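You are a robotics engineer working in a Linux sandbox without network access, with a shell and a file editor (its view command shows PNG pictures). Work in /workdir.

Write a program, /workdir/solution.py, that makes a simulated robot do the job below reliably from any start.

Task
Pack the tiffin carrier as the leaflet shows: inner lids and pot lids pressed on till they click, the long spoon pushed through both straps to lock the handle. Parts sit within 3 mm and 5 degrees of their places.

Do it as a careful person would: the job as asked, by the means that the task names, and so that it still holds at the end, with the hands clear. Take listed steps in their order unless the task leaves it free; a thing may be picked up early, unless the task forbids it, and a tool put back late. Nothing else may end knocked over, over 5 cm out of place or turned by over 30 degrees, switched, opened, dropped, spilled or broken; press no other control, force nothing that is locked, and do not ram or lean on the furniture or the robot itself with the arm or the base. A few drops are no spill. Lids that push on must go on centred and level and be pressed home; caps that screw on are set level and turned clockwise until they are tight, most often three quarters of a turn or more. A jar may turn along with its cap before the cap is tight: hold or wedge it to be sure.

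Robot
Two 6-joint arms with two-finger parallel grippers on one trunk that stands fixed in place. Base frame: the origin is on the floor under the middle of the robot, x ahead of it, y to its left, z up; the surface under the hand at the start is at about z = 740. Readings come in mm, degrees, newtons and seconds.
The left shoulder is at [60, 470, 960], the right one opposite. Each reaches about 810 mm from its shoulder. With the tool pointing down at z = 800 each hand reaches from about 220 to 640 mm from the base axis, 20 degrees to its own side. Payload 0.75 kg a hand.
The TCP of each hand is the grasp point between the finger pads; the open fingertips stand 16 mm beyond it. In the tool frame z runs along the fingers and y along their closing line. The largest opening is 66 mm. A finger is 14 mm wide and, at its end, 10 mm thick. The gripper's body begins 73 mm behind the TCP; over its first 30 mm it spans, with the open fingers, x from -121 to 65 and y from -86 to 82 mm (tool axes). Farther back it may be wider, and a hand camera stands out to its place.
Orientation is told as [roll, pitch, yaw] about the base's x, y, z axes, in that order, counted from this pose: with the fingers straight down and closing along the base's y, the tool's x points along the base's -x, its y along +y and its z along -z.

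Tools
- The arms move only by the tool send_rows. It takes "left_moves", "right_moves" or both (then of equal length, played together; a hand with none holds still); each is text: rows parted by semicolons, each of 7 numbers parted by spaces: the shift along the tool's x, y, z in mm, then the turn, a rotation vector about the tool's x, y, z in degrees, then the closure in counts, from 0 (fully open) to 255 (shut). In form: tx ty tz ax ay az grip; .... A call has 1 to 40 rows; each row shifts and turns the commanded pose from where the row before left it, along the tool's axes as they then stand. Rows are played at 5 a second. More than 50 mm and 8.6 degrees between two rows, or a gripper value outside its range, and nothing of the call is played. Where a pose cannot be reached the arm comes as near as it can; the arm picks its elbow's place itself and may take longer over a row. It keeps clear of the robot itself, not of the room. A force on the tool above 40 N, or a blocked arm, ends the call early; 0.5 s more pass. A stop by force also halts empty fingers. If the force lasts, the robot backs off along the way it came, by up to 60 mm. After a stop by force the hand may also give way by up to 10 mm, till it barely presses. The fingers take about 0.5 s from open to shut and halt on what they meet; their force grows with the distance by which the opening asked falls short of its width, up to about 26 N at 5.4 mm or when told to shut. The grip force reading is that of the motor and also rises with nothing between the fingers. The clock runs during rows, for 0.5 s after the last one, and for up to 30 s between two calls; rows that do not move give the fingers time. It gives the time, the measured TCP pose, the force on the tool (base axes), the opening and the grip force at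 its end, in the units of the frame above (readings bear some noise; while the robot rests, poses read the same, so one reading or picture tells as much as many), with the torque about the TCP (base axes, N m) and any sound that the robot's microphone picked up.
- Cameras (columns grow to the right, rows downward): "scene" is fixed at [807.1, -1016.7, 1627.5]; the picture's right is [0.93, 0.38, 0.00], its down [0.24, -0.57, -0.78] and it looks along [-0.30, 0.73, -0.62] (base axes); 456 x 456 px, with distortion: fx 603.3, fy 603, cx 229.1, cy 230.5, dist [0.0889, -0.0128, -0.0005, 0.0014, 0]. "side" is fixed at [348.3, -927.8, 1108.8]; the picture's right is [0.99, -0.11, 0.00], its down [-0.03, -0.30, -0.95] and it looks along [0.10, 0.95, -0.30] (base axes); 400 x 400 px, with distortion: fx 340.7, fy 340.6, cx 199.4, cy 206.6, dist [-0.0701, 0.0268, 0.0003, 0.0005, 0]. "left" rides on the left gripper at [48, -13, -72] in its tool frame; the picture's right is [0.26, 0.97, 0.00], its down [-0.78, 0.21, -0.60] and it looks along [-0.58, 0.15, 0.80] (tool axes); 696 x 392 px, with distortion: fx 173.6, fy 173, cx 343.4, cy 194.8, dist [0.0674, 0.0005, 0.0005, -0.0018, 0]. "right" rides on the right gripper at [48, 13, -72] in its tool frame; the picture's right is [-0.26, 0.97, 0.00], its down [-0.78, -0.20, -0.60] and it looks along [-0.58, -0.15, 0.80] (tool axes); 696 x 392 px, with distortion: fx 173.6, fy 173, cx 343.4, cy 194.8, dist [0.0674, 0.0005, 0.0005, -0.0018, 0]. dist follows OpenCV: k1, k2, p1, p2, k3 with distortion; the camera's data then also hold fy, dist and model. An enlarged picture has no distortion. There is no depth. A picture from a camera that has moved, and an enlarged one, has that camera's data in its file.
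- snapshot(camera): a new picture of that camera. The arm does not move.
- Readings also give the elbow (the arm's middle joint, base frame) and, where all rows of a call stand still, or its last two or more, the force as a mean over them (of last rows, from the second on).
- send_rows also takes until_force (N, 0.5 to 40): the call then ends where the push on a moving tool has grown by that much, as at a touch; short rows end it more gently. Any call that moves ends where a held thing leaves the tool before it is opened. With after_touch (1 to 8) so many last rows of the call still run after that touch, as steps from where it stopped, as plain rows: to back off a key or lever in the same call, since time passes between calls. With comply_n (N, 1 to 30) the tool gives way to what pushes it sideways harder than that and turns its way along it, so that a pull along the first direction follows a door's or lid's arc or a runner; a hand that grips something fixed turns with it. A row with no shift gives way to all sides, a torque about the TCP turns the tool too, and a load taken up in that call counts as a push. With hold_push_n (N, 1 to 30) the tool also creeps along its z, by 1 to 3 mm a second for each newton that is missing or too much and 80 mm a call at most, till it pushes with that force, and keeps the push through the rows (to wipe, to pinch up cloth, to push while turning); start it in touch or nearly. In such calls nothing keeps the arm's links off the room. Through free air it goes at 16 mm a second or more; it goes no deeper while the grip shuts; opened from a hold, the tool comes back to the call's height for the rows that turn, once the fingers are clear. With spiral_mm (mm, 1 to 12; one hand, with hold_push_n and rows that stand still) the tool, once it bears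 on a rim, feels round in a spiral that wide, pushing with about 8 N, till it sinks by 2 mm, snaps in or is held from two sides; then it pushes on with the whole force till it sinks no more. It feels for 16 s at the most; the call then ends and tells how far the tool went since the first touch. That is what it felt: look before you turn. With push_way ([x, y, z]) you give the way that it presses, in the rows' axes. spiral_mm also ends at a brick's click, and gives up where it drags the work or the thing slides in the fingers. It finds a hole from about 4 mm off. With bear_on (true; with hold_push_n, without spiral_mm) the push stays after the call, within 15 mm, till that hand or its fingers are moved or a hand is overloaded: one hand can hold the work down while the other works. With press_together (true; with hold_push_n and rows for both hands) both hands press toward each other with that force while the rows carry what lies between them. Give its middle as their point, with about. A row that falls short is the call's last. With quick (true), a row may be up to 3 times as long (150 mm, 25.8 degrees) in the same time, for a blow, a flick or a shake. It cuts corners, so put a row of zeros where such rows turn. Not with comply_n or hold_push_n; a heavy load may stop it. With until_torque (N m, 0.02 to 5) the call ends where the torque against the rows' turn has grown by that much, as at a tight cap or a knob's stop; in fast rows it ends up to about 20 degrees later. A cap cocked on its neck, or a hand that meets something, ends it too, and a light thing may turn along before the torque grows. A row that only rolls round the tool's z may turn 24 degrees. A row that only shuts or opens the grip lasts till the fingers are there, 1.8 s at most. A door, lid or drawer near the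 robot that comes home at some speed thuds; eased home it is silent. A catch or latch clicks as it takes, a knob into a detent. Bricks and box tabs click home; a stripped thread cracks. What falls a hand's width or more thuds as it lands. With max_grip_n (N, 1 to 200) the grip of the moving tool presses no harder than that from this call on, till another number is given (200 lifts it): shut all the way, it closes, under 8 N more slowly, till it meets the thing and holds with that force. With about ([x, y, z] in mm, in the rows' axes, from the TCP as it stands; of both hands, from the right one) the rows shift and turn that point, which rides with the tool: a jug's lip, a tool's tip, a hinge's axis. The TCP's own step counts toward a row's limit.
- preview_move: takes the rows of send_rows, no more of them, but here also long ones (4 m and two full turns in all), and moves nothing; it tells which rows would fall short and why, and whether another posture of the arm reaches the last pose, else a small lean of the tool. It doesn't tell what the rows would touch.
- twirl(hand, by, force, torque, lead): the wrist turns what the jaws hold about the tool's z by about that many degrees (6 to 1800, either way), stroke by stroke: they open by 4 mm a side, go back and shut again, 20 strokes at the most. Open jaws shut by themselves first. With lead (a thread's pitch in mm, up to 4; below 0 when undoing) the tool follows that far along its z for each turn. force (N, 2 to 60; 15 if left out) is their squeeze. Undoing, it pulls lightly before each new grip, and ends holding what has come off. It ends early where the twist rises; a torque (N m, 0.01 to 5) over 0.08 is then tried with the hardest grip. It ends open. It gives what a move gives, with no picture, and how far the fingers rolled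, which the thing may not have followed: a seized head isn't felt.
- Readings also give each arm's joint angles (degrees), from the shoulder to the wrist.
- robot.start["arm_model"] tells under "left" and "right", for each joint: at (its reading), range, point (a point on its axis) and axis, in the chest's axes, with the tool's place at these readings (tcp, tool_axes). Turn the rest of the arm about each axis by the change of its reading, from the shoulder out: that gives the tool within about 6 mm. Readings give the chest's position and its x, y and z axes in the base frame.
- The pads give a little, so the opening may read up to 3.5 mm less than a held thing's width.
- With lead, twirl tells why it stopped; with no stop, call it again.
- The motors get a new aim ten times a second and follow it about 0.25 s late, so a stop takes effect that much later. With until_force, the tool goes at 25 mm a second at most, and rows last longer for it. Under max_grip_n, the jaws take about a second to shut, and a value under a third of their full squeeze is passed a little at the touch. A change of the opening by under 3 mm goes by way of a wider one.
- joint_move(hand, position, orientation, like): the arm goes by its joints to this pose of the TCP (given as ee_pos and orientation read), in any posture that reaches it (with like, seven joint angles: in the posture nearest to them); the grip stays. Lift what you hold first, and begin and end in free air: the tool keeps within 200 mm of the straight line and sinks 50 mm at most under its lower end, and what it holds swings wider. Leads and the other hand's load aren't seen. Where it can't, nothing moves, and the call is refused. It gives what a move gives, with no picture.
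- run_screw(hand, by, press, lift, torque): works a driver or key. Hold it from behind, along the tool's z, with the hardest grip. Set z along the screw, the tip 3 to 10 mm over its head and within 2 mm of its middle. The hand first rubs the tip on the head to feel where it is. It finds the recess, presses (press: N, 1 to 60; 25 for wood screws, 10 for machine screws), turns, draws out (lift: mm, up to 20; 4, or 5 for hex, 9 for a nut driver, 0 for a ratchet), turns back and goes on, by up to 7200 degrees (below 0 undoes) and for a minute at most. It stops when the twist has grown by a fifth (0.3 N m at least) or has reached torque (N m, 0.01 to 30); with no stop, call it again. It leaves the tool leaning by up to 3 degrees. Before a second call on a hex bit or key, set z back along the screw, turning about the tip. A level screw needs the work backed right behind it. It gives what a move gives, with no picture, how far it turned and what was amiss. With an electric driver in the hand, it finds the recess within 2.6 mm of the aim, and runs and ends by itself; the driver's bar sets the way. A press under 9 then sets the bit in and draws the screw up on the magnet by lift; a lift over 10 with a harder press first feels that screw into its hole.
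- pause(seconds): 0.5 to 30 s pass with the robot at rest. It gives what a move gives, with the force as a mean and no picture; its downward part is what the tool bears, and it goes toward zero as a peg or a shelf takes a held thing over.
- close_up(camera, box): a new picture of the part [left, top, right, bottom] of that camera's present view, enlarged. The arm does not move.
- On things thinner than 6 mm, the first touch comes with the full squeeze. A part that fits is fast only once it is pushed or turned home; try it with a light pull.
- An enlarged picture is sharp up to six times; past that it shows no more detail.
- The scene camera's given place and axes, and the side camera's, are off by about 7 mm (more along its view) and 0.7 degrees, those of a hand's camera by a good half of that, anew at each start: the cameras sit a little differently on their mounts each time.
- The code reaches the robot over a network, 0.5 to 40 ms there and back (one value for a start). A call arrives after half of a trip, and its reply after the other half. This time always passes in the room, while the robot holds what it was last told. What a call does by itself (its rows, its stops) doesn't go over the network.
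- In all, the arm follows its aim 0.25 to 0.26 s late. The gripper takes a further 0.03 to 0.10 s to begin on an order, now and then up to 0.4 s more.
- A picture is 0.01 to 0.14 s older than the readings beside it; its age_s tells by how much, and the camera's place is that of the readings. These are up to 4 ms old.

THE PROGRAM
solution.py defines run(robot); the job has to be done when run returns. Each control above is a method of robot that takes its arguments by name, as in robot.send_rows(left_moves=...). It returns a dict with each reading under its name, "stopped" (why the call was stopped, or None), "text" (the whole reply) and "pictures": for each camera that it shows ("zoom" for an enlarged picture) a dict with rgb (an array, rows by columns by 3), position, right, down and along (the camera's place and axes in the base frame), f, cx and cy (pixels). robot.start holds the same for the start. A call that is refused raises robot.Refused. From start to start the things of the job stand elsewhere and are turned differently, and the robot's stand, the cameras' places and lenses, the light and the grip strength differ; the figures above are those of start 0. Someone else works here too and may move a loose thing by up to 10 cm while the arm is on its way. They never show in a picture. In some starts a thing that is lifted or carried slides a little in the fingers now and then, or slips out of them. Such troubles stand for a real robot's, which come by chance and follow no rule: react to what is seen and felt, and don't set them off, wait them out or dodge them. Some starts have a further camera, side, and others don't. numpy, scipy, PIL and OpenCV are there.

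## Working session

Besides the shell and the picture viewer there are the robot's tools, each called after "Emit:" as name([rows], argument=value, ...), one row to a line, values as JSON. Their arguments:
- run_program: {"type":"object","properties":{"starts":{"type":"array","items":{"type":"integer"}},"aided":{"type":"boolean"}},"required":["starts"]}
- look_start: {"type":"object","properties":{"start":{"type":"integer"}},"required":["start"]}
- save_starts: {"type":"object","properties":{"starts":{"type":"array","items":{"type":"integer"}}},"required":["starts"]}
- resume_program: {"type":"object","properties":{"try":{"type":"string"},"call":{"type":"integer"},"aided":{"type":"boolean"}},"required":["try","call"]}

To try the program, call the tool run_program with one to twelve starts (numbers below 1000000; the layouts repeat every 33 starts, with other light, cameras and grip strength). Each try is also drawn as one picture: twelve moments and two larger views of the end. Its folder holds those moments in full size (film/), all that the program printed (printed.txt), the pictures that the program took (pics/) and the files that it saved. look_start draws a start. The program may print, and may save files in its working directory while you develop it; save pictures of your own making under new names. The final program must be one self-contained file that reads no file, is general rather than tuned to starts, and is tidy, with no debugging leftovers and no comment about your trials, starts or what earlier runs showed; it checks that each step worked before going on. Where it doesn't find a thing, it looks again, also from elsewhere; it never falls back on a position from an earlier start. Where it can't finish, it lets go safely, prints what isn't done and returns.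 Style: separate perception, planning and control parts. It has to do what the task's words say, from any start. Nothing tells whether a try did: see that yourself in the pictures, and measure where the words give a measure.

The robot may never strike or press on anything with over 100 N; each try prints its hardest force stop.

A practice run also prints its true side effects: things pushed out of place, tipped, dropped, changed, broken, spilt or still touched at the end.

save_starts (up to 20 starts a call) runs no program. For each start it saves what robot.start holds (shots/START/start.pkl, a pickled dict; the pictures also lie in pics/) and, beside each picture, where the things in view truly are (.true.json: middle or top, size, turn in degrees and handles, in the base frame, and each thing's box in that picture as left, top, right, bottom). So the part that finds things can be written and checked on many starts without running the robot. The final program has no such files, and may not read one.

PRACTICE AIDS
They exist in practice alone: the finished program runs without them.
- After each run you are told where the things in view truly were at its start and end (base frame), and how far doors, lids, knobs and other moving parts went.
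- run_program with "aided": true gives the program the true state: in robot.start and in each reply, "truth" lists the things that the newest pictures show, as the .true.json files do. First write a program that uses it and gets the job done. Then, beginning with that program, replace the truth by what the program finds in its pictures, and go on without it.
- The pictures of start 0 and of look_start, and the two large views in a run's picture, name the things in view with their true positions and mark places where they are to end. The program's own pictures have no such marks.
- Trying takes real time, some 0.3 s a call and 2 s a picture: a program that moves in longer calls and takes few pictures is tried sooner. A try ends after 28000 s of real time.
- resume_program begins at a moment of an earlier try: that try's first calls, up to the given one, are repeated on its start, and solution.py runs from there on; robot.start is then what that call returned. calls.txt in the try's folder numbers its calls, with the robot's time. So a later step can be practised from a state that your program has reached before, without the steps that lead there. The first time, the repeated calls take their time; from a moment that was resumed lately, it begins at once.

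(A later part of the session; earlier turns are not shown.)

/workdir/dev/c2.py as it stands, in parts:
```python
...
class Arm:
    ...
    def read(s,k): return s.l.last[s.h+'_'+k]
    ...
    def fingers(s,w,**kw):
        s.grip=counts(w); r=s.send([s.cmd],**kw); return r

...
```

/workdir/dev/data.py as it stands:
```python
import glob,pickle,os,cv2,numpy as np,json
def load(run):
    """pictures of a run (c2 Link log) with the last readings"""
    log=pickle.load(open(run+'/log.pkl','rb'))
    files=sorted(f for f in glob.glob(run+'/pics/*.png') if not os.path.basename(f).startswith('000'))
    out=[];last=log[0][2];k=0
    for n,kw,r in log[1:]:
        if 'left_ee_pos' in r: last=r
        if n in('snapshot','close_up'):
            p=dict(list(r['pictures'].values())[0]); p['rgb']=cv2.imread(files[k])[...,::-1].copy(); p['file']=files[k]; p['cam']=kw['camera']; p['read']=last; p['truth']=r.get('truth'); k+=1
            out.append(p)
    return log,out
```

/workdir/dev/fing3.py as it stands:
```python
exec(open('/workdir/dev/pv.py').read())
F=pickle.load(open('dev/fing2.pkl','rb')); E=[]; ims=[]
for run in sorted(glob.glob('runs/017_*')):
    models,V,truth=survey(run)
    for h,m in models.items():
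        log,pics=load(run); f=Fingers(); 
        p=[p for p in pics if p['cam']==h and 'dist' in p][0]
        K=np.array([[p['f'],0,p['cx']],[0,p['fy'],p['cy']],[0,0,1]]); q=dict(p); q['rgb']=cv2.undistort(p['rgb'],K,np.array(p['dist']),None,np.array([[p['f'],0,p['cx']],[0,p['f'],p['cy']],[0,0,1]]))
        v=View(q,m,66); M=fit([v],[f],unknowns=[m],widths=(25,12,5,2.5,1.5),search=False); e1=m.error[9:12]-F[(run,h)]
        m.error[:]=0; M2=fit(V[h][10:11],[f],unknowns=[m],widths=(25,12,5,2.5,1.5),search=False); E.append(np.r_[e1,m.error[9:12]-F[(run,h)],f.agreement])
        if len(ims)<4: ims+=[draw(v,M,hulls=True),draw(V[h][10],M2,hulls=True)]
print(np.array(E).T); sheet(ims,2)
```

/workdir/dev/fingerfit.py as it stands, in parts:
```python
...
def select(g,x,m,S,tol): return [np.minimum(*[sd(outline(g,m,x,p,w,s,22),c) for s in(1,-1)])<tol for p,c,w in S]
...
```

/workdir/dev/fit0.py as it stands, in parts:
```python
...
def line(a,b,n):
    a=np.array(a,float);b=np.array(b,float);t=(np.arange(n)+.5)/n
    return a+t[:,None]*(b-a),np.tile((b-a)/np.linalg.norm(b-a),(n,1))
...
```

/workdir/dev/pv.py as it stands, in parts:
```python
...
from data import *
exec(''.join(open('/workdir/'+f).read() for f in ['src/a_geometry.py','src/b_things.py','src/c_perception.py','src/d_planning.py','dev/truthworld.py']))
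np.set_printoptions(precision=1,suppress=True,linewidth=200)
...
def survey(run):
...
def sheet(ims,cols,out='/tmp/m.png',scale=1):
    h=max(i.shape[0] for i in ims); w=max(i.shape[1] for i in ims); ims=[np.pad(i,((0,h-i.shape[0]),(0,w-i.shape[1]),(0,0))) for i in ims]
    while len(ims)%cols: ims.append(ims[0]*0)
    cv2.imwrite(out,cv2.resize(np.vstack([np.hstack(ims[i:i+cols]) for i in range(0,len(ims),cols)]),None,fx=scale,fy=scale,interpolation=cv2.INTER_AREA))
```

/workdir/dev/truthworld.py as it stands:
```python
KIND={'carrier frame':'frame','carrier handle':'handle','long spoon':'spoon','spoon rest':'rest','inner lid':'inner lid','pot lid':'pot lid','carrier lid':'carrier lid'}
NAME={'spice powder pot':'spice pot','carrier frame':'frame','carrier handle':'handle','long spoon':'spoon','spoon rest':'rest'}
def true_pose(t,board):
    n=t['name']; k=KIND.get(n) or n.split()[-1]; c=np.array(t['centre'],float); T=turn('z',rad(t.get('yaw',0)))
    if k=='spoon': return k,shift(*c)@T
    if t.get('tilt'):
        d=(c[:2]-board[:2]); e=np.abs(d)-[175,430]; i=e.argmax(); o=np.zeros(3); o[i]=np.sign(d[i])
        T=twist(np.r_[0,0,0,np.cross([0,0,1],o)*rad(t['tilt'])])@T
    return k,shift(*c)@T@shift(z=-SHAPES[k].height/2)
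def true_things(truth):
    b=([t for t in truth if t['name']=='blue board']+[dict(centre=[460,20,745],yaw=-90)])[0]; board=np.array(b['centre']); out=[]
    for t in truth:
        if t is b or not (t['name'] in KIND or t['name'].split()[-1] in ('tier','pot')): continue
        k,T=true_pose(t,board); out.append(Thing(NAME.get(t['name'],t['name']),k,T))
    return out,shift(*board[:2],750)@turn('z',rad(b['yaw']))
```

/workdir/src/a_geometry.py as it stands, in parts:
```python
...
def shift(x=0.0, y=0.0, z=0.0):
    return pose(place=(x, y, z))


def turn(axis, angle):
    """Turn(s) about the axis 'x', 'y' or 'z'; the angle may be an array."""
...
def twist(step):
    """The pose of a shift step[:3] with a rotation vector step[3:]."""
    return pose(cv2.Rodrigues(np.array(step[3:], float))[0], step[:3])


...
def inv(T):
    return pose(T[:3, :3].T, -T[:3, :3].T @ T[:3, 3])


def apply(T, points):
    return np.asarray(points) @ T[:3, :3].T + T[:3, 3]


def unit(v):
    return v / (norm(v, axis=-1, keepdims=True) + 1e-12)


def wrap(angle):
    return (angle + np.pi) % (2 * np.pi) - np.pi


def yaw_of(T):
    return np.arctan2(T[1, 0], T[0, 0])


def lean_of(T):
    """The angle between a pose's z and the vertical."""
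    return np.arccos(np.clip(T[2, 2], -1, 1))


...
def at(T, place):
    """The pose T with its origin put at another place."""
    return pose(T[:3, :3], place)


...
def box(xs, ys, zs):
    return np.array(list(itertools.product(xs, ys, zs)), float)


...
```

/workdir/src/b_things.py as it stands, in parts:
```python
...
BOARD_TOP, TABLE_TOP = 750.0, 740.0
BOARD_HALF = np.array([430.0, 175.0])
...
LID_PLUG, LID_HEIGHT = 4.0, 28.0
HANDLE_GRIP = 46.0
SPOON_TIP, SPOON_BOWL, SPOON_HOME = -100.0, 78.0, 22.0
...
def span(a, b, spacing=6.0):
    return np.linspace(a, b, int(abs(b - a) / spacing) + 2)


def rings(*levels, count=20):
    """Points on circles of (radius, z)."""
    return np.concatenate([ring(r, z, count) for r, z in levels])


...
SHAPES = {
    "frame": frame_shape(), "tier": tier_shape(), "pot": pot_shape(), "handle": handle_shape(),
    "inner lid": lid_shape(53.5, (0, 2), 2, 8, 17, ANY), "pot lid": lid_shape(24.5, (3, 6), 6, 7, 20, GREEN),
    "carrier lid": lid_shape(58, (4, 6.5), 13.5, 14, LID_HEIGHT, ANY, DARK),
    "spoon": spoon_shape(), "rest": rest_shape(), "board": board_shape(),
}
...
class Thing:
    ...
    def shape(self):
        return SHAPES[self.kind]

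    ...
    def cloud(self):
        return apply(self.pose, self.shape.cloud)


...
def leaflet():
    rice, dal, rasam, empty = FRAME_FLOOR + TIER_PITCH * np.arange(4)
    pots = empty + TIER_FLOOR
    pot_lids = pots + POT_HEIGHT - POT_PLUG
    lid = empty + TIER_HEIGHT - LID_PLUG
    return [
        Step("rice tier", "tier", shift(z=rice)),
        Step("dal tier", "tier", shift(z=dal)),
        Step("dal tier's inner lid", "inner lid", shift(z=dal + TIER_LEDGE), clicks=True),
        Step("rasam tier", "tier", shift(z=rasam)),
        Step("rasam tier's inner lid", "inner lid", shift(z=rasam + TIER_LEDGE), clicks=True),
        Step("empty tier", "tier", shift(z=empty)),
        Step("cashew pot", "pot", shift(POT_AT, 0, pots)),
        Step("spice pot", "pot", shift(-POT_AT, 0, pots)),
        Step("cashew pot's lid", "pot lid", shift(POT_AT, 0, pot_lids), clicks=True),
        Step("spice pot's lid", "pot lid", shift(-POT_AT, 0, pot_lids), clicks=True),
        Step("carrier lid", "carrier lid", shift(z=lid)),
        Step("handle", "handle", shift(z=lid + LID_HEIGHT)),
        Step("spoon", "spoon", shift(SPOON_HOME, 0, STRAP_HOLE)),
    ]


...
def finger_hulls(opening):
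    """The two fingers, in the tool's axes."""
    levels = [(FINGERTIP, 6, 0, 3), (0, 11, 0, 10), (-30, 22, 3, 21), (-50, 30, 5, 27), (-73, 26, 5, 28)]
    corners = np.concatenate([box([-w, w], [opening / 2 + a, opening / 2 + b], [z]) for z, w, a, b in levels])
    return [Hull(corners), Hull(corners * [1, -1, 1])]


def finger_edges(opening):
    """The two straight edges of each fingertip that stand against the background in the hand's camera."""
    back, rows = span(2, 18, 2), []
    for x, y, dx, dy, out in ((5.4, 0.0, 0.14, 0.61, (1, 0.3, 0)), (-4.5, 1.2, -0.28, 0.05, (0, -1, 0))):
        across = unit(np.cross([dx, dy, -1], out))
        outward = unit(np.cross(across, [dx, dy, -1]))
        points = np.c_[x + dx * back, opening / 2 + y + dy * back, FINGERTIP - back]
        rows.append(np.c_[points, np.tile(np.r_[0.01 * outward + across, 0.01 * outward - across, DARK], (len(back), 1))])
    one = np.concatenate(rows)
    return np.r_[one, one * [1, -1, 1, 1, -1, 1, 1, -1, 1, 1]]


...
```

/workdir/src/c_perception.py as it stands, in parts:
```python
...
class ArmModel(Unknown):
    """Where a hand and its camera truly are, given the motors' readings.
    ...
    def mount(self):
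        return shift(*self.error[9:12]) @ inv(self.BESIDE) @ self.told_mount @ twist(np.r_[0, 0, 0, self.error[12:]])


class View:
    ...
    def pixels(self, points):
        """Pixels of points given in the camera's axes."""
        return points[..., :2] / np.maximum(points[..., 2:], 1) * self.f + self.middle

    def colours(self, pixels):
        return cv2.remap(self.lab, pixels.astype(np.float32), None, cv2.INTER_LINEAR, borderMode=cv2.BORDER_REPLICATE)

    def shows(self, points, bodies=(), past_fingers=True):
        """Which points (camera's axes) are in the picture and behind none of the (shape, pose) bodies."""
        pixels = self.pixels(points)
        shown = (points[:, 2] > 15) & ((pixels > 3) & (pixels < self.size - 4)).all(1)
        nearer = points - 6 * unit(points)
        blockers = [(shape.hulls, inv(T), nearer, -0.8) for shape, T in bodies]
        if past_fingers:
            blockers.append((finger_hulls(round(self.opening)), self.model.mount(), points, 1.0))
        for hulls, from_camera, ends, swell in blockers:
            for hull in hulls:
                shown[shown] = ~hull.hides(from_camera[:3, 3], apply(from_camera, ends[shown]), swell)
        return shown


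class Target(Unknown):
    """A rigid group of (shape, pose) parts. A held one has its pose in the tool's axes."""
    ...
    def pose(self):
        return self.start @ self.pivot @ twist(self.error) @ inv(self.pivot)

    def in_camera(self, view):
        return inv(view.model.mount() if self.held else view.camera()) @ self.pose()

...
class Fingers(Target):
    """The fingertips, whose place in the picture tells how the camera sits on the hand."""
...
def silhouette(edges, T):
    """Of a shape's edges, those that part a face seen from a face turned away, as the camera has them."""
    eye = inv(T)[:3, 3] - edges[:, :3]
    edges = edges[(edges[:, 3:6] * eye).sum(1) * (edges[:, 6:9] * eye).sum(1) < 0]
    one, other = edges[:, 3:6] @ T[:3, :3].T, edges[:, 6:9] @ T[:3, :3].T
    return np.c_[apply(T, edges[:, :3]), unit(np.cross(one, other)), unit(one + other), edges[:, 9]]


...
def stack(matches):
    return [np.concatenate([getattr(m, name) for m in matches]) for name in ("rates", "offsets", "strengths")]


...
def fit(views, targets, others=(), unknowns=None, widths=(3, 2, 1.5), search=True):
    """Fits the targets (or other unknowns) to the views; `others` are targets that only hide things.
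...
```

View /tmp/m.png

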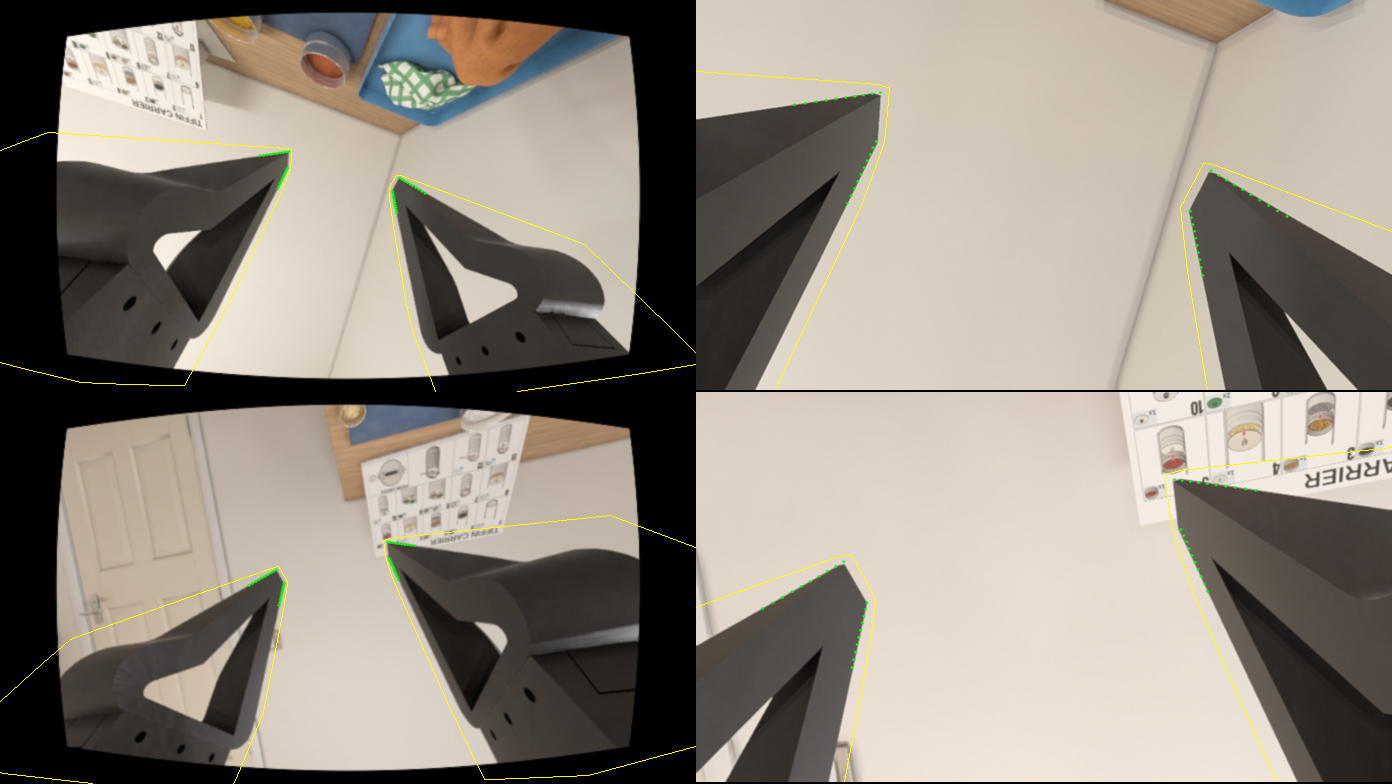

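```bash
cd /workdir && cat > dev/fing4.py <<'E'
exec(open('/workdir/dev/pv.py').read())
np.set_printoptions(precision=2)
C2=pickle.load(open('dev/cal2.pkl','rb')); D=[]
for run in sorted(glob.glob('runs/017_*')):
    models,V,truth=survey(run)
    for h,m in models.items():
        S=[]
        for v in V[h][9:11]:
            m.error[:]=0; f=Fingers(); fit([v],[f],unknowns=[m],widths=(25,12,5,2.5,1.5),search=False)
            e=finger_edges(v.opening); px=v.pixels(apply(inv(m.mount()),e[:,:3])).reshape(4,-1,2); out=[]
            for L in px:
                t=unit(L[-1]-L[0]); n=t[::-1]*[1,-1]; o=np.arange(-8,8.1,.25)
                pr=sum(v.colours(L[:,None]+o[:,None]*n+k*t)[...,0] for k in(-2,0,2)); g=np.abs(pr[:,4:]-pr[:,:-4]); out.append(L+o[2:-2][g.argmax(1)][:,None]*n)
            S.append((v,np.array(out)))
        m.error=C2[(run,h)].copy(); D.append((run,h,m,S))
def res1(g,x,m,S):
    R=[]
    for v,px in S:
        for k,(sg,ln) in enumerate(((1,g[:4]),(1,g[4:]),(-1,g[:4]),(-1,g[4:]))):
            d=np.array([0,20.]); P=np.c_[ln[0]+ln[2]*d,sg*(v.opening/2+ln[1]+ln[3]*d),16-d]
            a,b=v.pixels(apply(inv(shift(*x)@m.mount()),P)); n=unit(b-a)[::-1]*[1,-1]; R.append((px[k]-a)@n)
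    return np.concatenate(R)
g0=np.array([5.4,0,.14,.61,-4.5,1.2,-.28,.05])
def res(z): return np.concatenate([np.r_[res1(z[:8],z[8+3*i:11+3*i],d[2],d[3]),z[8+3*i:11+3*i]/.7] for i,d in enumerate(D)]+[(z[:8]-g0)/[2,2,.3,.3,2,2,.3,.3]])
r=least_squares(res,np.r_[g0,np.zeros(3*len(D))],loss='soft_l1',max_nfev=12); X=r.x[8:].reshape(-1,3)
print(r.x[:8].round(3).tolist(),np.median(np.abs(r.fun))); print('mean',X[::2].mean(0),X[1::2].mean(0),'sd',X[::2].std(0),X[1::2].std(0))
pickle.dump({(d[0],d[1]):d[2].error[9:12]+x for d,x in zip(D,X)},open('dev/fing2.pkl','wb'))
E
python3 dev/fing4.py
```

```text
[5.059, 0.52, 0.157, 0.595, -5.003, -0.176, -0.46, 0.138] 0.7259236272078441
mean [-0.85  0.23 -0.3 ] [ 0.92 -0.41  0.28] sd [0.53 1.01 0.32] [0.83 0.98 0.32]
```

```bash
cd /workdir && sed -i 's/((5.4, 0.0, 0.14, 0.61, (1, 0.3, 0)), (-4.5, 1.2, -0.28, 0.05, (0, -1, 0)))/((5.05, 0.5, 0.157, 0.595, (1, 0.3, 0)), (-5.0, -0.2, -0.46, 0.138, (0, -1, 0)))/' src/b_things.py && python3 dev/fing3.py
cat > src/d_finding.py <<'E'


# ======================================================================================
# Perception: finding the board and the things on it
# ======================================================================================

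class Chart:
    """Views laid onto a level plane and merged, on a grid of x (rows) and y (columns)."""
    CELL = 2.0

    def __init__(self, views, low=(170, -640), high=(810, 640)):
        self.views, self.low = views, np.array(low, float)
        self.size = ((np.array(high) - low) / self.CELL).astype(int)
        self.grid = self.low + self.CELL * np.stack(np.indices(self.size), -1)

    def merge(self, z, measure):
        """The mean over the views of a measure of their colours, and how well each cell is seen."""
        total, weights = 0, 0
        for view in self.views:
            camera = view.camera()
            from_grid = inv(camera)[:3] @ [[0, self.CELL, self.low[0]], [self.CELL, 0, self.low[1]], [0, 0, z], [0, 0, 1]]
            points = np.dstack([np.stack(np.indices(self.size)[::-1], -1), np.ones(self.size)]) @ from_grid.T
            pixels = view.pixels(points).astype(np.float32)
            free = cv2.remap(view.free(), pixels, None, cv2.INTER_NEAREST) * (points[..., 2] > 15)
            weight = cv2.erode(free.astype(np.float32), np.ones((5, 5))) * ((camera[2, 3] - z) / norm(points, axis=2))**3
            total, weights = total + weight * measure(view.colours(pixels)), weights + weight
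        return total / (weights + 0.05), weights

    def edges(self, z):
        """Edges as complex numbers whose angle is twice that of their normal."""
        def doubled(lab):
            gx, gy = (cv2.Scharr(lab, cv2.CV_32F, *d) / 16 for d in ((0, 1), (1, 0)))
            square = ((gx + 1j * gy)**2).sum(2)
            return square / (np.abs(square) + 40)
        return self.merge(z, doubled)[0]

    def along(self, edges, points, normals):
        """How well an outline (offsets and normals in x, y) lies on edges, for each place of its middle."""
        half = int(np.abs(points).max() / self.CELL) + 4
        kernel = np.zeros((2 * half + 1, 2 * half + 1), complex)
        np.add.at(kernel, tuple((points / self.CELL + half).round().astype(int).T), (normals @ [1, 1j])**2 / len(points))
        return sum(cv2.filter2D(part(edges).astype(np.float32), -1, cv2.GaussianBlur(part(kernel), (0, 0), 0.7),
                                borderType=cv2.BORDER_CONSTANT) for part in (np.real, np.imag))


def guess_board(views):
    """The pose of the board's top, roughly: the oblong that is blue inside and not around."""
    chart = Chart(views)
    blue, _ = chart.merge(BOARD_TOP, lambda lab: np.tanh(-(lab[..., 2] + 4) / 4))
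    offsets = Chart.CELL * (np.stack(np.indices((281, 501)), -1) - [140, 250])
    best = []
    for yaw in rad(np.arange(-110, -69, 2.5)):
        beyond = (np.abs(offsets @ turn("z", yaw)[:2, :2]) - BOARD_HALF).max(2)
        kernel = np.select([beyond < -40, beyond < 0, beyond < 20], [0.3, 1, -1]).astype(np.float32)
        score = cv2.filter2D(blue.astype(np.float32), -1, kernel, borderType=cv2.BORDER_CONSTANT)
        best.append((score.max(), yaw, chart.grid.reshape(-1, 2)[score.argmax()]))
    _, yaw, middle = max(best, key=lambda found: found[0])
    return shift(*middle, BOARD_TOP) @ turn("z", yaw)


def single(shape, start, spread, held=False):
    return Target([(shape, np.eye(4))], start, spread, held, pivot=(0, 0, shape.height / 2))


def calibrate(views):
    """Fits the arms' models to the fingers and the board; returns the board."""
    models = list({view.model.side: view.model for view in views}.values())
    fit(views, [Fingers()], unknowns=models, widths=(25, 12, 5, 2.5), search=False)
    board = single(SHAPES["board"], guess_board(views), [30, 30, 0, 0, 0, 2])
    fit(views, [board, Fingers()], unknowns=[board, *models], widths=(35, 20, 10, 5, 2.5, 1.5), search=False)
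    return board
E
python3 - <<'E'
s=open('/workdir/src/c_perception.py').read()
s=s.replace('''    def shows(self, points, bodies=(), past_fingers=True):''','''    def free(self):
        """A mask of the picture without the fingers."""
        mask = np.ones(self.lab.shape[:2], np.uint8)
        for hull in finger_hulls(round(self.opening)):
            corners = apply(inv(self.model.mount()), hull.corners)
            points = np.linspace(corners[:, None], corners[None], 8).reshape(-1, 3)
            cv2.fillConvexPoly(mask, cv2.convexHull(self.pixels(points[points[:, 2] > 5]).astype(np.int32)), 0)
        return mask

    def shows(self, points, bodies=(), past_fingers=True):''')
open('/workdir/src/c_perception.py','w').write(s)
s=open('/workdir/dev/pv.py').read()
s=s.replace("'src/d_planning.py'","'src/d_finding.py','src/e_planning.py'")
open('/workdir/dev/pv.py','w').write(s)
E
mv src/d_planning.py src/e_planning.py; sed -i 's/d_planning/e_planning/' dev/*.py
cat > dev/det0.py <<'E'
exec(open('/workdir/dev/pv.py').read())
F=pickle.load(open('dev/fing2.pkl','rb')); out={}
for run in sorted(glob.glob('runs/017_*')):
    models,V,truth=survey(run); things,B=true_things(truth); t0=time.time()
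    views=V['left'][:8]+V['right'][:8]
    for h in models: fit(V[h][10:11],[Fingers()],unknowns=[models[h]],widths=(25,12,5,2.5),search=False)
    G=guess_board(views); t1=time.time()
    board = single(SHAPES["board"], G, [30, 30, 0, 0, 0, 2]); 
    fit(views, [board], unknowns=[board, *models.values()], widths=(35, 20, 10,5), search=False)
    fit(views+[V[h][10] for h in V], [board, Fingers()], unknowns=[board, *models.values()], widths=(5, 2.5, 1.5), search=False)
    print(run[9:],(G-B)[:2,3],deg(yaw_of(G)-yaw_of(B)).round(1),(board.pose()-B)[:2,3],'%.2f %.1f %.1f'%(board.agreement,t1-t0,time.time()-t1),[m.error[9:12]-F[(run,h)] for h,m in models.items()])
    out[run]=({h:m.error for h,m in models.items()},board.pose())
    if run.endswith('t10'):
        c=Chart(views); ims=[]
        for z in (752,803):
            rgb=np.dstack([c.merge(z,lambda l:l[...,k])[0] for k in range(3)]).astype(np.float32); ims.append((255*cv2.cvtColor(rgb,cv2.COLOR_Lab2BGR)).astype(np.uint8))
            e=c.edges(z); ims.append(cv2.cvtColor((np.abs(e)*300).clip(0,255).astype(np.uint8),cv2.COLOR_GRAY2BGR))
        sheet(ims,2,scale=1.2)
pickle.dump(out,open('dev/det0.pkl','wb'))
E
python3 dev/det0.py
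```

```text
[[ 0.8 -1.1 -0.2 -0.9 -0.4 -0.2 -0.1 -1.3 -0.1 -0.3 -0.3 -0.2 -0.5 -0.4 -0.6  0.7  0.3 -0.1 -0.3 -0.3 -0.3 -0.7 -0.3 -0.8]
 [-0.   0.4  0.  -0.3 -0.4  0.1 -0.6 -1.  -0.8  0.8 -1.  -0.4 -0.4 -0.5 -0.3  0.2  0.8  0.   1.3  0.2  0.1 -0.4  0.4 -0.5]
 [ 0.3  1.8  0.3  0.6  0.7  0.6  0.3  3.1  0.4  1.9  1.   0.7 -0.   0.7  1.8  2.1  1.5  1.1  1.5  1.   1.5  1.1  1.1  1.4]
 [ 0.9 -0.9 -0.1 -0.6 -0.3 -0.1  0.  -1.2  0.2 -0.1 -0.1 -0.1 -0.6 -0.2 -0.3  0.9  0.4  0.2 -0.4 -0.  -0.1 -0.5 -0.1 -0.6]
 [-0.2  0.4 -0.2 -0.3 -0.6  0.  -0.9 -1.1 -1.1  0.8 -1.1 -0.5 -0.5 -0.6 -0.5  0.1  0.7  0.   1.2  0.  -0.2 -0.5  0.3 -0.6]
 [ 0.1  1.5 -0.2  0.2  0.4  0.5  0.   2.7 -0.4  1.5  1.   0.8  0.4  0.4  1.2  1.7  1.7  0.6  1.8  0.7  1.1  1.1  0.5  1. ]
 [ 1.   1.   1.   1.   1.   1.   1.   1.   1.   1.   1.   1.   1.   1.   1.   1.   1.   1.   1.   1.   1.   1.   1.   1. ]]
start0 [ 2. 16.] 0.0 [ 1.5 -3.9] 0.77 1.5 1.3 [array([ 0.6, -0.2,  0. ]), array([-0.3,  0.4,  2.1])]
start1 [ -6. -18.] 0.0 [1.9 7.4] 0.82 1.4 1.3 [array([-0.2,  0.2,  0.7]), array([0.1, 0.5, 1.6])]
start10 [ 6. -8.] 2.5 [-0.7 -0.5] 0.79 1.4 1.4 [array([ 0.1, -1. , -0. ]), array([0.1, 0.5, 1.5])]
start12 [-4. 10.] 0.0 [ 3.1 -3.5] 0.77 1.4 1.3 [array([ 0. , -0.5,  0.6]), array([-0.7, -0.3,  2.6])]
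start16 [ 6. -4.] 0.0 [-1.9  0.2] 0.83 1.4 1.3 [array([ 0.1, -0.4,  0.4]), array([-0.2, -0.7,  1.7])]
start19 [2. 6.] 0.0 [3.7 0.9] 0.73 1.4 1.3 [array([ 0.2, -0.5,  1.5]), array([0.5, 0. , 1.2])]
start22 [0. 8.] -2.5 [-2.9 -1.3] 0.79 1.4 1.3 [array([-0. , -0.4,  1. ]), array([-0.2,  0.8,  1.4])]
start23 [-6.  0.] 0.0 [4.2 1.3] 0.83 1.4 1.3 [array([-0.4,  0.4,  2. ]), array([ 0.3, -0.9,  1.9])]
start26 [-12. -20.] 0.0 [1.2 3.6] 0.74 1.4 1.3 [array([-0.5,  0.1,  2.1]), array([0.4, 0.6, 1.6])]
start27 [-16. -42.] 2.5 [-2.8  8.6] 0.81 1.4 1.3 [array([-0.7,  0.1,  2.2]), array([-0.2,  0.8,  0.7])]
start31 [-10.  -8.] 0.0 [2.1 1.3] 0.83 1.4 1.3 [array([-0.2, -0.6,  1.3]), array([-0.2,  0.1,  2. ])]
start5 [-2. 24.] -2.5 [-0.7 -6.1] 0.81 1.5 1.3 [array([-0.2, -0.3,  0.8]), array([-0.3, -0.3,  2.2])]
```

View /tmp/m.png

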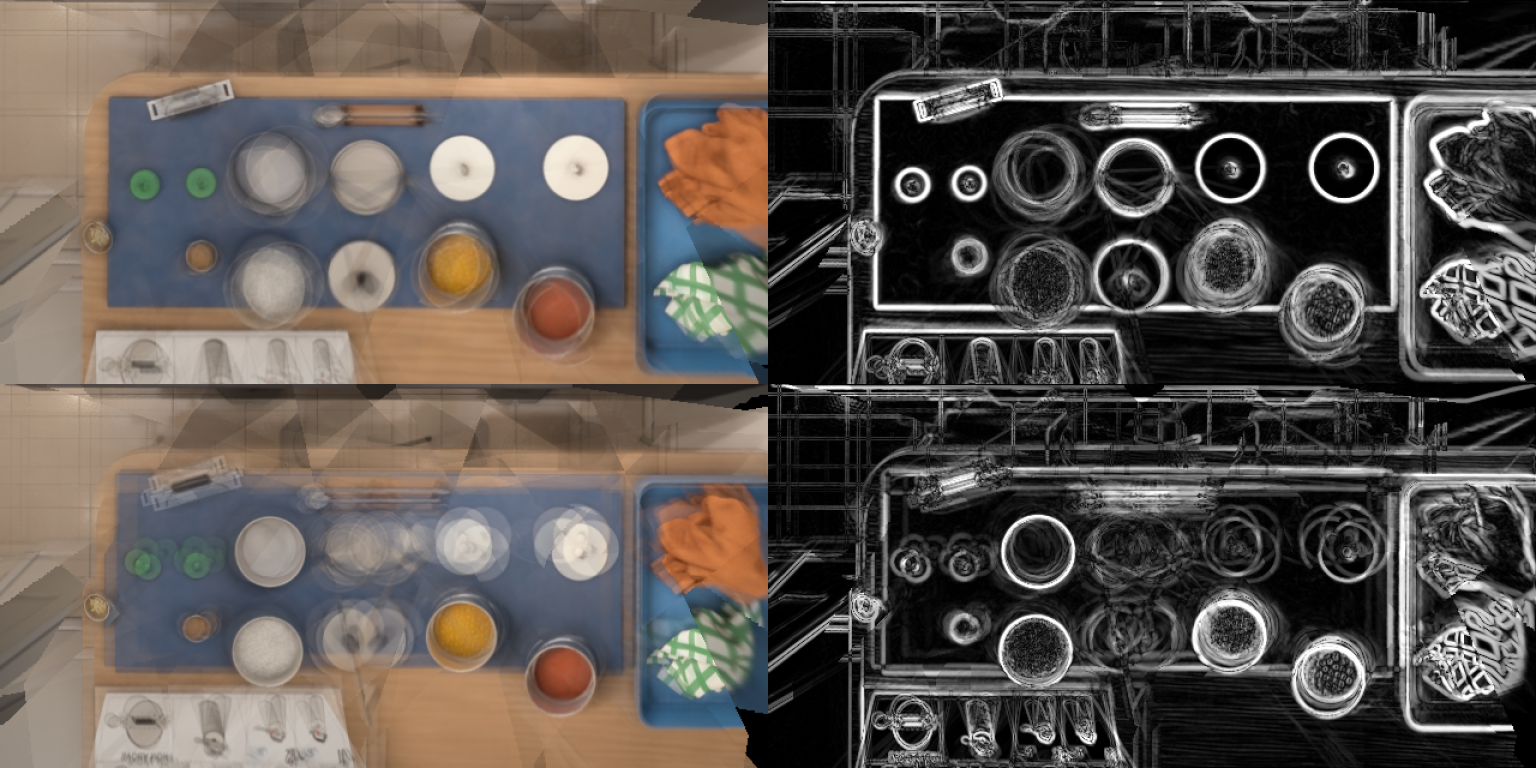

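```bash
cd /workdir && cat >> src/d_finding.py <<'E'


def best_views(views, target, count):
    """The views that show most of a target, most finely."""
    def worth(view):
        points = target.edges(view, [])[:, :3]
        return (view.f / points[:, 2] * unit(points)[:, 2]).sum()
    return sorted(views, key=worth)[::-1][:count]


def beyond_board(board, place):
    """How far a place lies beyond the board's nearest edge, and the way outwards."""
    local = apply(inv(board), [place[0], place[1], BOARD_TOP])[:2]
    beyond = np.abs(local) - BOARD_HALF
    k = beyond.argmax()
    return beyond[k], board[:3, k] * np.sign(local[k])


def resting_poses(shape, board, place, yaw, level):
    """How a thing whose outline at that level is at a place may lie: on the board, its edge or the table."""
    beyond, out = beyond_board(board, place)
    flat = shift(*place, BOARD_TOP) @ turn("z", yaw)
    foot = shape.cloud[shape.cloud[:, 2] < 4]
    reach = (foot @ flat[:3, :3].T @ out).max()
    poses = [flat] * int(beyond < 8) + [shift(z=TABLE_TOP - BOARD_TOP) @ flat] * int(beyond > reach - 8)
    if -6 < beyond < reach + 8:
        tilt = np.arctan2(BOARD_TOP - TABLE_TOP, reach + max(beyond - 0.3 * level, 0))
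        tilted = at(twist(np.r_[0, 0, 0, tilt * np.cross([0, 0, 1], out)]) @ flat, flat[:3, 3])
        poses.append(shift(*-level * np.sin(tilt) * out) @ shift(z=reach * np.sin(tilt) + TABLE_TOP - BOARD_TOP) @ tilted)
    return poses


def surface(views, target, points, others=()):
    """The median colour (Lab) of some points of a target, and how grainy it is there."""
    samples = []
    for view in views:
        seen = apply(target.in_camera(view), points)
        bodies = [body for other in others for body in other.bodies(view)]
        pixels = view.pixels(seen[view.shows(seen, bodies)])[None]
        if pixels.shape[1] > len(points) / 2:
            beside = [view.colours(pixels + step)[0, :, 0] for step in ([2, 0], [-2, 0], [0, 2], [0, -2])]
            colours = view.colours(pixels)[0]
            samples.append(np.median(np.c_[colours, np.abs(colours[:, 0] - np.mean(beside, 0))], axis=0))
    return np.median(samples, axis=0) if samples else np.zeros(4)


@dataclass
class Sought:
    """How many of a kind there are, the level of their outline, and where their colour is taken."""
    count: int
    level: float
    spots: list
    fits: callable = lambda *colours: True


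SOUGHT = {
    "frame": Sought(1, 2, []),
    "tier": Sought(4, 53, [rings((8, 38), (16, 38), (24, 38))]),
    "carrier lid": Sought(1, 5, [rings((7, LID_HEIGHT)), rings((38, 10))], lambda knob, dome: knob[0] < 0.7 * dome[0]),
    "inner lid": Sought(2, 1, [rings((4, 17)), rings((25, 2), (40, 2))],
                        lambda knob, disc: knob[0] > 0.7 * disc[0] > 35 and norm(disc[1:3]) < 25),
    "pot lid": Sought(2, 5, [rings((14, 6))], lambda disc: disc[1] < -12),
    "pot": Sought(2, 24, [rings((5, 17), (10, 17))], lambda filling: filling[2] > 8 and filling[1] > -12),
    "handle": Sought(1, 2, [box(span(-25, 25), [0], [HANDLE_GRIP])], lambda grip: grip[0] < 50),
    "rest": Sought(1, 4, [box(span(-40, 40), [-12, 12], [4])], lambda wood: wood[1] > 3),
    "spoon": Sought(1, 0, [rings((6, -3)) + [SPOON_BOWL, 0, 0]], lambda bowl: bowl[0] > 40),
}
SPOON_LIFTS = 18.0, 4.0


class Finder:
    """Looks for things in a set of views."""

    def __init__(self, views, board, low=(200, -600), high=(790, 600)):
        self.views, self.board, self.chart = views, board, Chart(views, low, high)
        self.edges = lru_cache(maxsize=None)(self.chart.edges)

    def outline_peaks(self, shape, level, z, taken, count):
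        """The places and yaws at which a shape's outline best lies on the chart's edges."""
        rows = silhouette(shape.edges, shift(z=-1e4))
        rows = rows[np.abs(rows[:, 2] + 1e4 - level) < 7]
        points, normals = rows[:, :2], unit(rows[:, 4:2:-1] * [1, -1])
        round_one = np.ptp(norm(points, axis=1)) < 3
        yaws = [0.0] if round_one else np.arange(0, 2 * np.pi / shape.turns, 5 / shape.radius)
        scores = np.array([self.chart.along(self.edges(z), points @ R.T, normals @ R.T) for R in turn("z", yaws)[:, :2, :2]])
        score, peaks = scores.max(0), []
        for thing in taken:
            score[norm(self.chart.grid - thing.place[:2], axis=2) < 0.8 * thing.shape.radius] = 0
        for _ in range(count):
            cell = np.unravel_index(score.argmax(), score.shape)
            peaks.append((score[cell], self.chart.grid[cell], yaws[scores[(slice(None), *cell)].argmax()]))
            score[norm(self.chart.grid - self.chart.grid[cell], axis=2) < 20] = 0
        return peaks

    def find(self, kind, count, known):
        """Up to so many things of a kind beside the known ones, as (target, colours)."""
        shape, sought = SHAPES[kind], SOUGHT[kind]
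        taken = [thing for thing in known if thing.shape.turns == 0 or thing.kind == "frame"]
        others = [single(thing.shape, thing.pose, np.zeros(6)) for thing in known]
        peaks = []
        for lift in SPOON_LIFTS if kind == "spoon" else (0, -7):
            peaks += [(*peak, max(lift, 0)) for peak in
                      self.outline_peaks(shape, sought.level, BOARD_TOP + sought.level + lift, taken, count + 6)]
        tried, found = [], []
        for score, place, yaw, lift in sorted(peaks, key=lambda peak: -peak[0]):
            if any(norm(place - other) < 10 for other in tried) or beyond_board(self.board, place)[0] > 70:
                continue
            tried.append(place)
            for T in resting_poses(shape, self.board, place, yaw, sought.level):
                lean = 1 if beyond_board(self.board, place)[0] < -8 else 4
                for spin in np.arange(0, np.pi, np.pi / 3) if kind == "frame" else [0]:
                    target = single(shape, shift(z=lift) @ T @ turn("z", spin), [3, 3, lean, lean, lean, (0, 3, 3)[shape.turns] + 20 * (kind == "frame")])
                    views = best_views(self.views, target, 6)
                    fit(views, [target], others)
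                    colours = [surface(views, target, spot, others) for spot in sought.spots]
                    found.append((target, colours, score, sought.fits(*colours)))
        return found
E
cat > dev/det1.py <<'E'
exec(open('/workdir/dev/pv.py').read())
D0=pickle.load(open('dev/det0.pkl','rb'))
for run in sorted(glob.glob('runs/017_*'))[int(sys.argv[1]):int(sys.argv[2])]:
    models,V,truth=survey(run); things,B=true_things(truth); views=V['left'][:8]+V['right'][:8]
    for h in models: models[h].error=D0[run][0][h]
    G=D0[run][1]@inv(B)
    for t in things: t.pose=G@t.pose
    F=Finder(views,D0[run][1]); known=[]; print('=====',run[9:])
    for kind,s in SOUGHT.items():
        t0=time.time(); R=F.find(kind,s.count,known); mine=[t for t in things if t.kind==kind]; line=[]; bad=[]
        for t in mine:
            c=[r for r in R if norm(r[0].pose()[:3,3]-t.place)<12]
            if not c: line.append('MISS %s %d'%(t.place.round(),deg(lean_of(t.pose)))); continue
            r=max(c,key=lambda r:r[0].agreement); line.append('%s%.2f/%.2f e%.1f t%d/%d %s'%('' if r[3] else 'COLOUR ',r[2],r[0].agreement,norm(r[0].pose()[:3,3]-t.place),deg(lean_of(r[0].pose())),deg(lean_of(t.pose)),np.array(r[1]).ravel().round(1) if len(sys.argv)>3 else ''))
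        bad=sorted([r for r in R if r[3] and all(norm(r[0].pose()[:3,3]-t.place)>30 for t in mine)],key=lambda r:-r[0].agreement)[:1]
        print(kind[:9],' | '.join(line),'|| false',['%.2f/%.2f'%(r[2],r[0].agreement) for r in bad],'%.0fs'%(time.time()-t0)); known+=mine
E
python3 dev/det1.py 2 4 v
```

```text
===== start10
frame 0.60/0.62 e2.8 t0/0 [] || false ['0.53/0.48'] 7s
tier 0.69/0.78 e2.0 t1/0 [73.5  1.9  8.   1.3] | 0.35/0.90 e1.6 t0/0 [61.6 14.2 57.2  0.8] | 0.31/0.94 e1.7 t0/0 [45.2 33.3 33.2  0.3] | 0.76/0.94 e1.7 t1/0 [65.6  2.3  6.6  0.1] || false [] 3s
carrier l 0.73/0.89 e1.7 t0/0 [25.2  2.4  3.6  6.4 67.3  2.5  8.6  0.2] || false [] 3s
inner lid 0.86/0.98 e2.2 t0/0 [91.1  1.4  8.6  1.2 92.3  1.4  8.4  0.1] | 0.89/1.00 e1.7 t0/0 [93.9  1.5  9.3  1.2 94.3  1.7  9.1  0.1] || false [] 3s
pot lid 0.88/0.93 e1.9 t0/0 [ 52.1 -26.7  19.3   0.6] | 0.85/1.00 e1.5 t0/0 [ 50.  -25.5  17.7   0.4] || false [] 2s
pot 0.85/0.94 e2.1 t1/0 [49.7 10.9 26.8  0.8] | 0.49/0.82 e4.2 t17/18 [64.6  2.4 18.8  4. ] || false [] 3s
handle 0.68/0.90 e0.7 t0/0 [32.7  2.   1.4  1. ] || false ['0.54/0.65'] 12sTraceback (most recent call last):
  File "/workdir/dev/det1.py", line 10, in <module>
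    t0=time.time(); R=F.find(kind,s.count,known); mine=[t for t in things if t.kind==kind]; line=[]; bad=[]
                      ~~~~~~^^^^^^^^^^^^^^^^^^^^
  File "<string>", line 893, in find
  File "<string>", line 808, in resting_poses
    return umr_maximum(a, axis, None, out, keepdims, initial, where)
ValueError: zero-size array to reduction operation maximum which has no identity
```

```bash
cd /workdir && python3 - <<'E'
s=open('src/d_finding.py').read()
s=s.replace("foot = shape.cloud[shape.cloud[:, 2] < 4]","foot = shape.cloud[shape.cloud[:, 2] <= 4]")
a=s.index('    def find(self, kind, count, known):')
s=s[:a]+'''    def examine(self, kind, start, others):
        """Fits a thing near a pose; returns a sighting if it has the right colours."""
        shape, sought = SHAPES[kind], SOUGHT[kind]
        lean = 1 if beyond_board(self.board, start[:3, 3])[0] < -8 else 4
        target = single(shape, start, [3, 3, lean, lean, lean, 10 if kind == "frame" else 3 * (shape.turns > 0)])
        views = best_views(self.views, target, 6)
        fit(views, [target], others)
        colours = [surface(views, target, spot, others) for spot in sought.spots]
        return Sighting(target.pose(), target.agreement * (target.seen > 40 and sought.fits(*colours)), colours)

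    def find(self, kind, count, known):
        """Sightings of up to so many things of a kind beside the known ones, the surest first."""
        shape, level = SHAPES[kind], SOUGHT[kind].level
        taken = [thing for thing in known if thing.shape.turns == 0 or thing.kind == "frame"]
        others = [single(thing.shape, thing.pose, np.zeros(6)) for thing in known]
        peaks, tried, sightings = [], [], []
        for lift in SPOON_LIFTS if kind == "spoon" else (0, -7):
            peaks += [(*peak, max(lift, 0)) for peak in self.outline_peaks(shape, level, BOARD_TOP + level + lift, taken, count + 6)]
        for score, place, yaw, lift in sorted(peaks, key=lambda peak: -peak[0]):
            if any(norm(place - other) < 10 for other in tried) or beyond_board(self.board, place)[0] > 70:
                continue
            if score < 0.12 or sum(s.agreement > 0.8 for s in sightings) >= count:
                break
            tried.append(place)
            spins = np.arange(6) * np.pi / 6 if kind == "frame" else [0]
            sightings.append(max((self.examine(kind, shift(z=lift) @ T @ turn("z", spin), others) for spin in spins
                                  for T in resting_poses(shape, self.board, place, yaw, level)), key=lambda s: s.agreement))
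            sightings[-1].score=score
        self.all=sightings
        found = []
        for sighting in sorted(sightings, key=lambda s: -s.agreement):
            if sighting.agreement > 0.6 and all(norm((sighting.pose - s.pose)[:2, 3]) > 1.5 * shape.radius for s in found):
                found.append(sighting)
        return found[:count]
'''
s=s.replace('''class Finder:''','''@dataclass
class Sighting:
    pose: np.ndarray
    agreement: float
    colours: list


class Finder:''')
s=s.replace('''    "frame": Sought(1, 2, []),\n''','').replace('''    "pot lid": Sought''','''    "frame": Sought(1, 2, []),\n    "pot lid": Sought''')
open('src/d_finding.py','w').write(s)
E
cat > dev/det1.py <<'E'
exec(open('/workdir/dev/pv.py').read())
D0=pickle.load(open('dev/det0.pkl','rb'))
for run in sorted(glob.glob('runs/017_*'))[int(sys.argv[1]):int(sys.argv[2])]:
    models,V,truth=survey(run); things,B=true_things(truth); views=V['left'][:8]+V['right'][:8]
    for h in models: models[h].error=D0[run][0][h]
    G=shift(*(D0[run][1]-B)[:3,3])
    for t in things: t.pose=G@t.pose
    F=Finder(views,D0[run][1]); known=[]; t0=time.time(); out=[]
    for kind,s in SOUGHT.items():
        R=F.find(kind,s.count,known); mine=[t for t in things if t.kind==kind]; line=[]
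        for t in mine:
            c=[r for r in F.all if norm(r.pose[:3,3]-t.place)<12]
            if not c: line.append('MISS %s %d'%(t.place.round(),deg(lean_of(t.pose)))); continue
            r=max(c,key=lambda r:r.agreement); e=norm(r.pose[:3,3]-t.place)
            line.append('%s%d/%d%s%s%s'%('' if any(r is x for x in R) else 'REJ ',100*r.score,100*r.agreement,' e%.0f'%e if e>3.5 else '',' t%d/%d'%(deg(lean_of(r.pose)),deg(lean_of(t.pose))) if lean_of(t.pose)+lean_of(r.pose)>.04 else '',' y%.0f'%deg(wrap(t.shape.turns*(yaw_of(r.pose)-yaw_of(t.pose)))/t.shape.turns) if t.shape.turns else '')+(str(r.colours[0].round(1)) if t.name in('rice tier','empty tier','cashew pot','spice pot') else ''))
        bad=sorted([r for r in F.all if r.agreement and all(norm(r.pose[:3,3]-t.place)>30 for t in mine)],key=lambda r:-r.agreement)[:1]
        out.append(kind[:7]+' '+', '.join(line)+''.join(' F%d/%d'%(100*r.score,100*r.agreement) for r in bad)); known+=[Thing('',kind,r.pose) for r in R]
    print(run[9:],'%.0fs'%(time.time()-t0),' | '.join(out))
E
export OMP_NUM_THREADS=1 OPENBLAS_NUM_THREADS=1; (python3 dev/det1.py 0 6 > /tmp/a.txt 2>&1 &  python3 dev/det1.py 6 12 > /tmp/b.txt 2>&1; wait); cat /tmp/a.txt /tmp/b.txt | tr -s ' '
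```

```text
start0 61s tier 69/80[84.1 1.8 7.7 1.3], 70/91, 69/86 e4, 72/85[70.9 2.2 6.3 0.1] | carrier 71/87 | inner l 81/94, 87/94 e4 | frame 55/73 y-0 F19/30 | pot lid 59/86 e4 t31/32, 80/100 | pot 80/98[54.6 11.4 28.6 0.7], 70/87 e5[74.6 4. 33. 2.7] | handle 65/82 y-0 | rest 57/87 y-1 | spoon 59/92 y-0
start1 49s tier 62/70 t2/0[76.2 1. 7. 1.5], 40/88 e4 t8/7, 45/89 e4, 68/85[58.3 1.4 5.2 0.2] | carrier 72/82 | inner l 88/100 e4, 87/98 e5 | frame 58/83 y1 | pot lid 85/99 e5, 84/97 | pot 68/85 e4[44.9 9.9 24.2 0.8], 85/87 e4[64.5 4.8 29.7 2.4] | handle 72/89 y1 | rest 54/80 y1 | spoon 61/87 y1
start10 50s tier 68/73[73.4 1.9 8. 1.5], 75/83, 74/93, 75/93[65.6 2.3 6.6 0.1] | carrier 72/84 | inner l 85/94, 88/100 | frame 59/85 y-0 | pot lid 88/92, 84/100 | pot 85/94[49.7 10.9 26.8 0.8], 48/82 e5 t17/18[64.6 2.4 18.8 4. ] | handle 68/90 y-1 | rest 59/83 y-0 | spoon 66/91 y-0
start12 67s tier 64/75 t2/0[69.7 0. 5.8 1. ], 59/85, 78/91, 70/86[51.1 0.5 4.5 0.1] | carrier 70/86 | inner l 81/91, 86/100 | frame 51/73 y-0 F20/32 | pot lid 86/95, 82/93 | pot 58/93 t20/19[51.4 9. 26.6 0.6], 80/90[63.1 2.4 27.3 1.8] | handle 69/91 y-0 | rest 57/82 y-0 | spoon 64/87 y-0
start16 52s tier 71/74 t2/0[75.6 -1.7 9.4 1.7], 41/86 t8/8, 63/89, 74/95[52.2 -1.3 3.6 0.1] F30/13 | carrier 70/89 | inner l 82/95, 88/100 | frame 52/82 y0 | pot lid 88/98, 84/100 | pot 83/95[48.6 8.5 28. 1. ], 53/90 t22/22[60. 1.5 28.4 3.5] | handle 63/88 y0 | rest 58/81 t2/0 y-0 | spoon 58/82 y0
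start19 68s tier 59/65[65.4 1.9 9.1 1.6], 68/82, 68/78, 68/82[54.9 1.1 4. 0.1] F29/26 | carrier 66/83 | inner l 83/100, 85/100 | frame 51/76 y0 F20/43 | pot lid 87/95, 78/98 | pot 80/94[39.5 10.5 25.1 0.9], 50/69 t23/25[55.7 5.5 29. 2.8] F26/63 | handle 60/85 y0 F62/62 | rest 62/83 y0 | spoon 59/85 y0
start22 54s tier REJ 61/56 t2/0[68.1 0.5 5.2 2.3], 26/91, 29/88, 70/79[45.2 0.6 2.4 0.2] | carrier 68/95 | inner l 84/100, 84/100 | frame 53/91 y-0 | pot lid 74/100 t13/17, 75/98 | pot 81/91[43.6 9. 23.4 1. ], 78/87[62.2 3.9 27.8 3.2] | handle 62/88 y0 | rest 58/89 y0 | spoon 51/90 y0
start23 56s tier 66/85 t2/0[74.8 1.9 6.1 1. ], 66/94, 75/88, 68/82[54.4 1.8 4. 0.1] | carrier 73/88 | inner l 86/98, 88/100 | frame 53/81 e4 y0 | pot lid 86/100, 86/97 | pot 84/96[47.8 10.1 24.9 0.5], 76/89[64.8 4.4 28.2 2.3] | handle 62/78 y0 F54/74 | rest 58/88 y0 | spoon 60/79 y0 F42/49
start26 66s tier 72/77[76.1 2.6 9.2 1.5], 31/90, 48/86 t10/10, 77/99[71. 2.7 8. 0.1] | carrier 69/86 | inner l 80/96, 87/93 | frame 56/75 y1 F20/26 | pot lid 84/97, 88/100 | pot 81/98[54.7 15.1 33.9 1.1], 80/97[70.9 5.7 32.9 3. ] | handle 66/85 y0 | rest 54/77 y0 | spoon 57/74 y0 F46/61
start27 58s tier REJ 61/57 t2/0[83.9 1.3 9.7 1.8], 72/96, 41/86 e6, 68/85[57.1 3.4 8.6 0.2] | carrier 73/91 | inner l 84/96 e4, 87/100 e6 | frame 56/85 y1 | pot lid 88/100 e5, 89/99 e4 | pot 85/96 e4[49. 14.2 30.6 1. ], 85/90 e5[65.2 7.7 33.8 4.8] | handle 61/85 e4 y1 | rest 55/85 y1 F56/74 | spoon 57/70 e4 y1 F40/46
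start31 55s tier 72/81[76.1 1.1 7.3 1.6], 46/94 t7/7, 73/96, 74/90[62.2 1.6 5.6 0.2] | carrier 72/88 | inner l 74/91, 88/100 | frame 58/85 y-0 | pot lid 82/98, 86/100 | pot 84/97[49.3 9.8 26. 0.8], 84/94[65.3 4. 29.5 2.6] | handle 67/79 y0 F52/57 | rest 57/88 y0 | spoon 60/87 y0
start5 61s tier 60/77 t2/0[76.7 2.1 10. 1.2], 30/76 e4 t6/7, 76/81 e4, 68/89[59.1 2.9 9.3 0.2] F22/16 | carrier 73/87 | inner l 85/100, 87/93 e4 | frame 54/74 y-1 F30/28 | pot lid 83/98 e4, 78/97 | pot 81/96 e4[52.6 11. 28.1 0.7], 60/68 e5 t23/24[70.6 5.1 32.8 2.9] | handle 67/87 e4 y-1 | rest 55/83 y-1 | spoon 62/89 y-1
```

```bash
cd /workdir && export OMP_NUM_THREADS=1 OPENBLAS_NUM_THREADS=1; python3 -m cProfile -s tottime dev/det1.py 6 7 | cut -c1-140 | sed -n 5,24p; nproc; python3 -c "import cv2; print(cv2.__version__, cv2.getNumThreads())"
```

```text
   ncalls  tottime  percall  cumtime  percall filename:lineno(function)
      884   32.183    0.036   32.183    0.036 {filter2D}
    38198    3.915    0.000    3.915    0.000 {method 'reduce' of 'numpy.ufunc' objects}
   190051    1.498    0.000    1.498    0.000 {built-in method numpy.array}
       13    1.198    0.092    7.152    0.550 <string>:729(merge)
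     3936    1.032    0.000    1.032    0.000 <string>:508(pixels)
       27    0.996    0.037    1.843    0.068 <string>:656(scatter_search)
    21716    0.835    0.000    0.835    0.000 {Rodrigues}
      208    0.754    0.004    2.182    0.010 <string>:744(doubled)
     2979    0.613    0.000    0.613    0.000 {remap}
    71365    0.569    0.000    1.179    0.000 <string>:34(turn)
     9142    0.547    0.000    2.316    0.000 _linalg.py:2623(norm)
     8766    0.544    0.000    0.766    0.000 <string>:180(hides)
       18    0.508    0.028   43.056    2.392 <string>:869(outline_peaks)
    10169    0.493    0.000    0.493    0.000 {method 'astype' of 'numpy.ndarray' objects}
   154626    0.467    0.000    0.657    0.000 _twodim_base_impl.py:176(eye)
    17438    0.418    0.000    0.584    0.000 _index_tricks_impl.py:344(__getitem__)
      208    0.363    0.002    0.366    0.002 _shape_base_impl.py:676(dstack)
       26    0.304    0.012    0.304    0.012 {imread}
1
4.12.0 2
```

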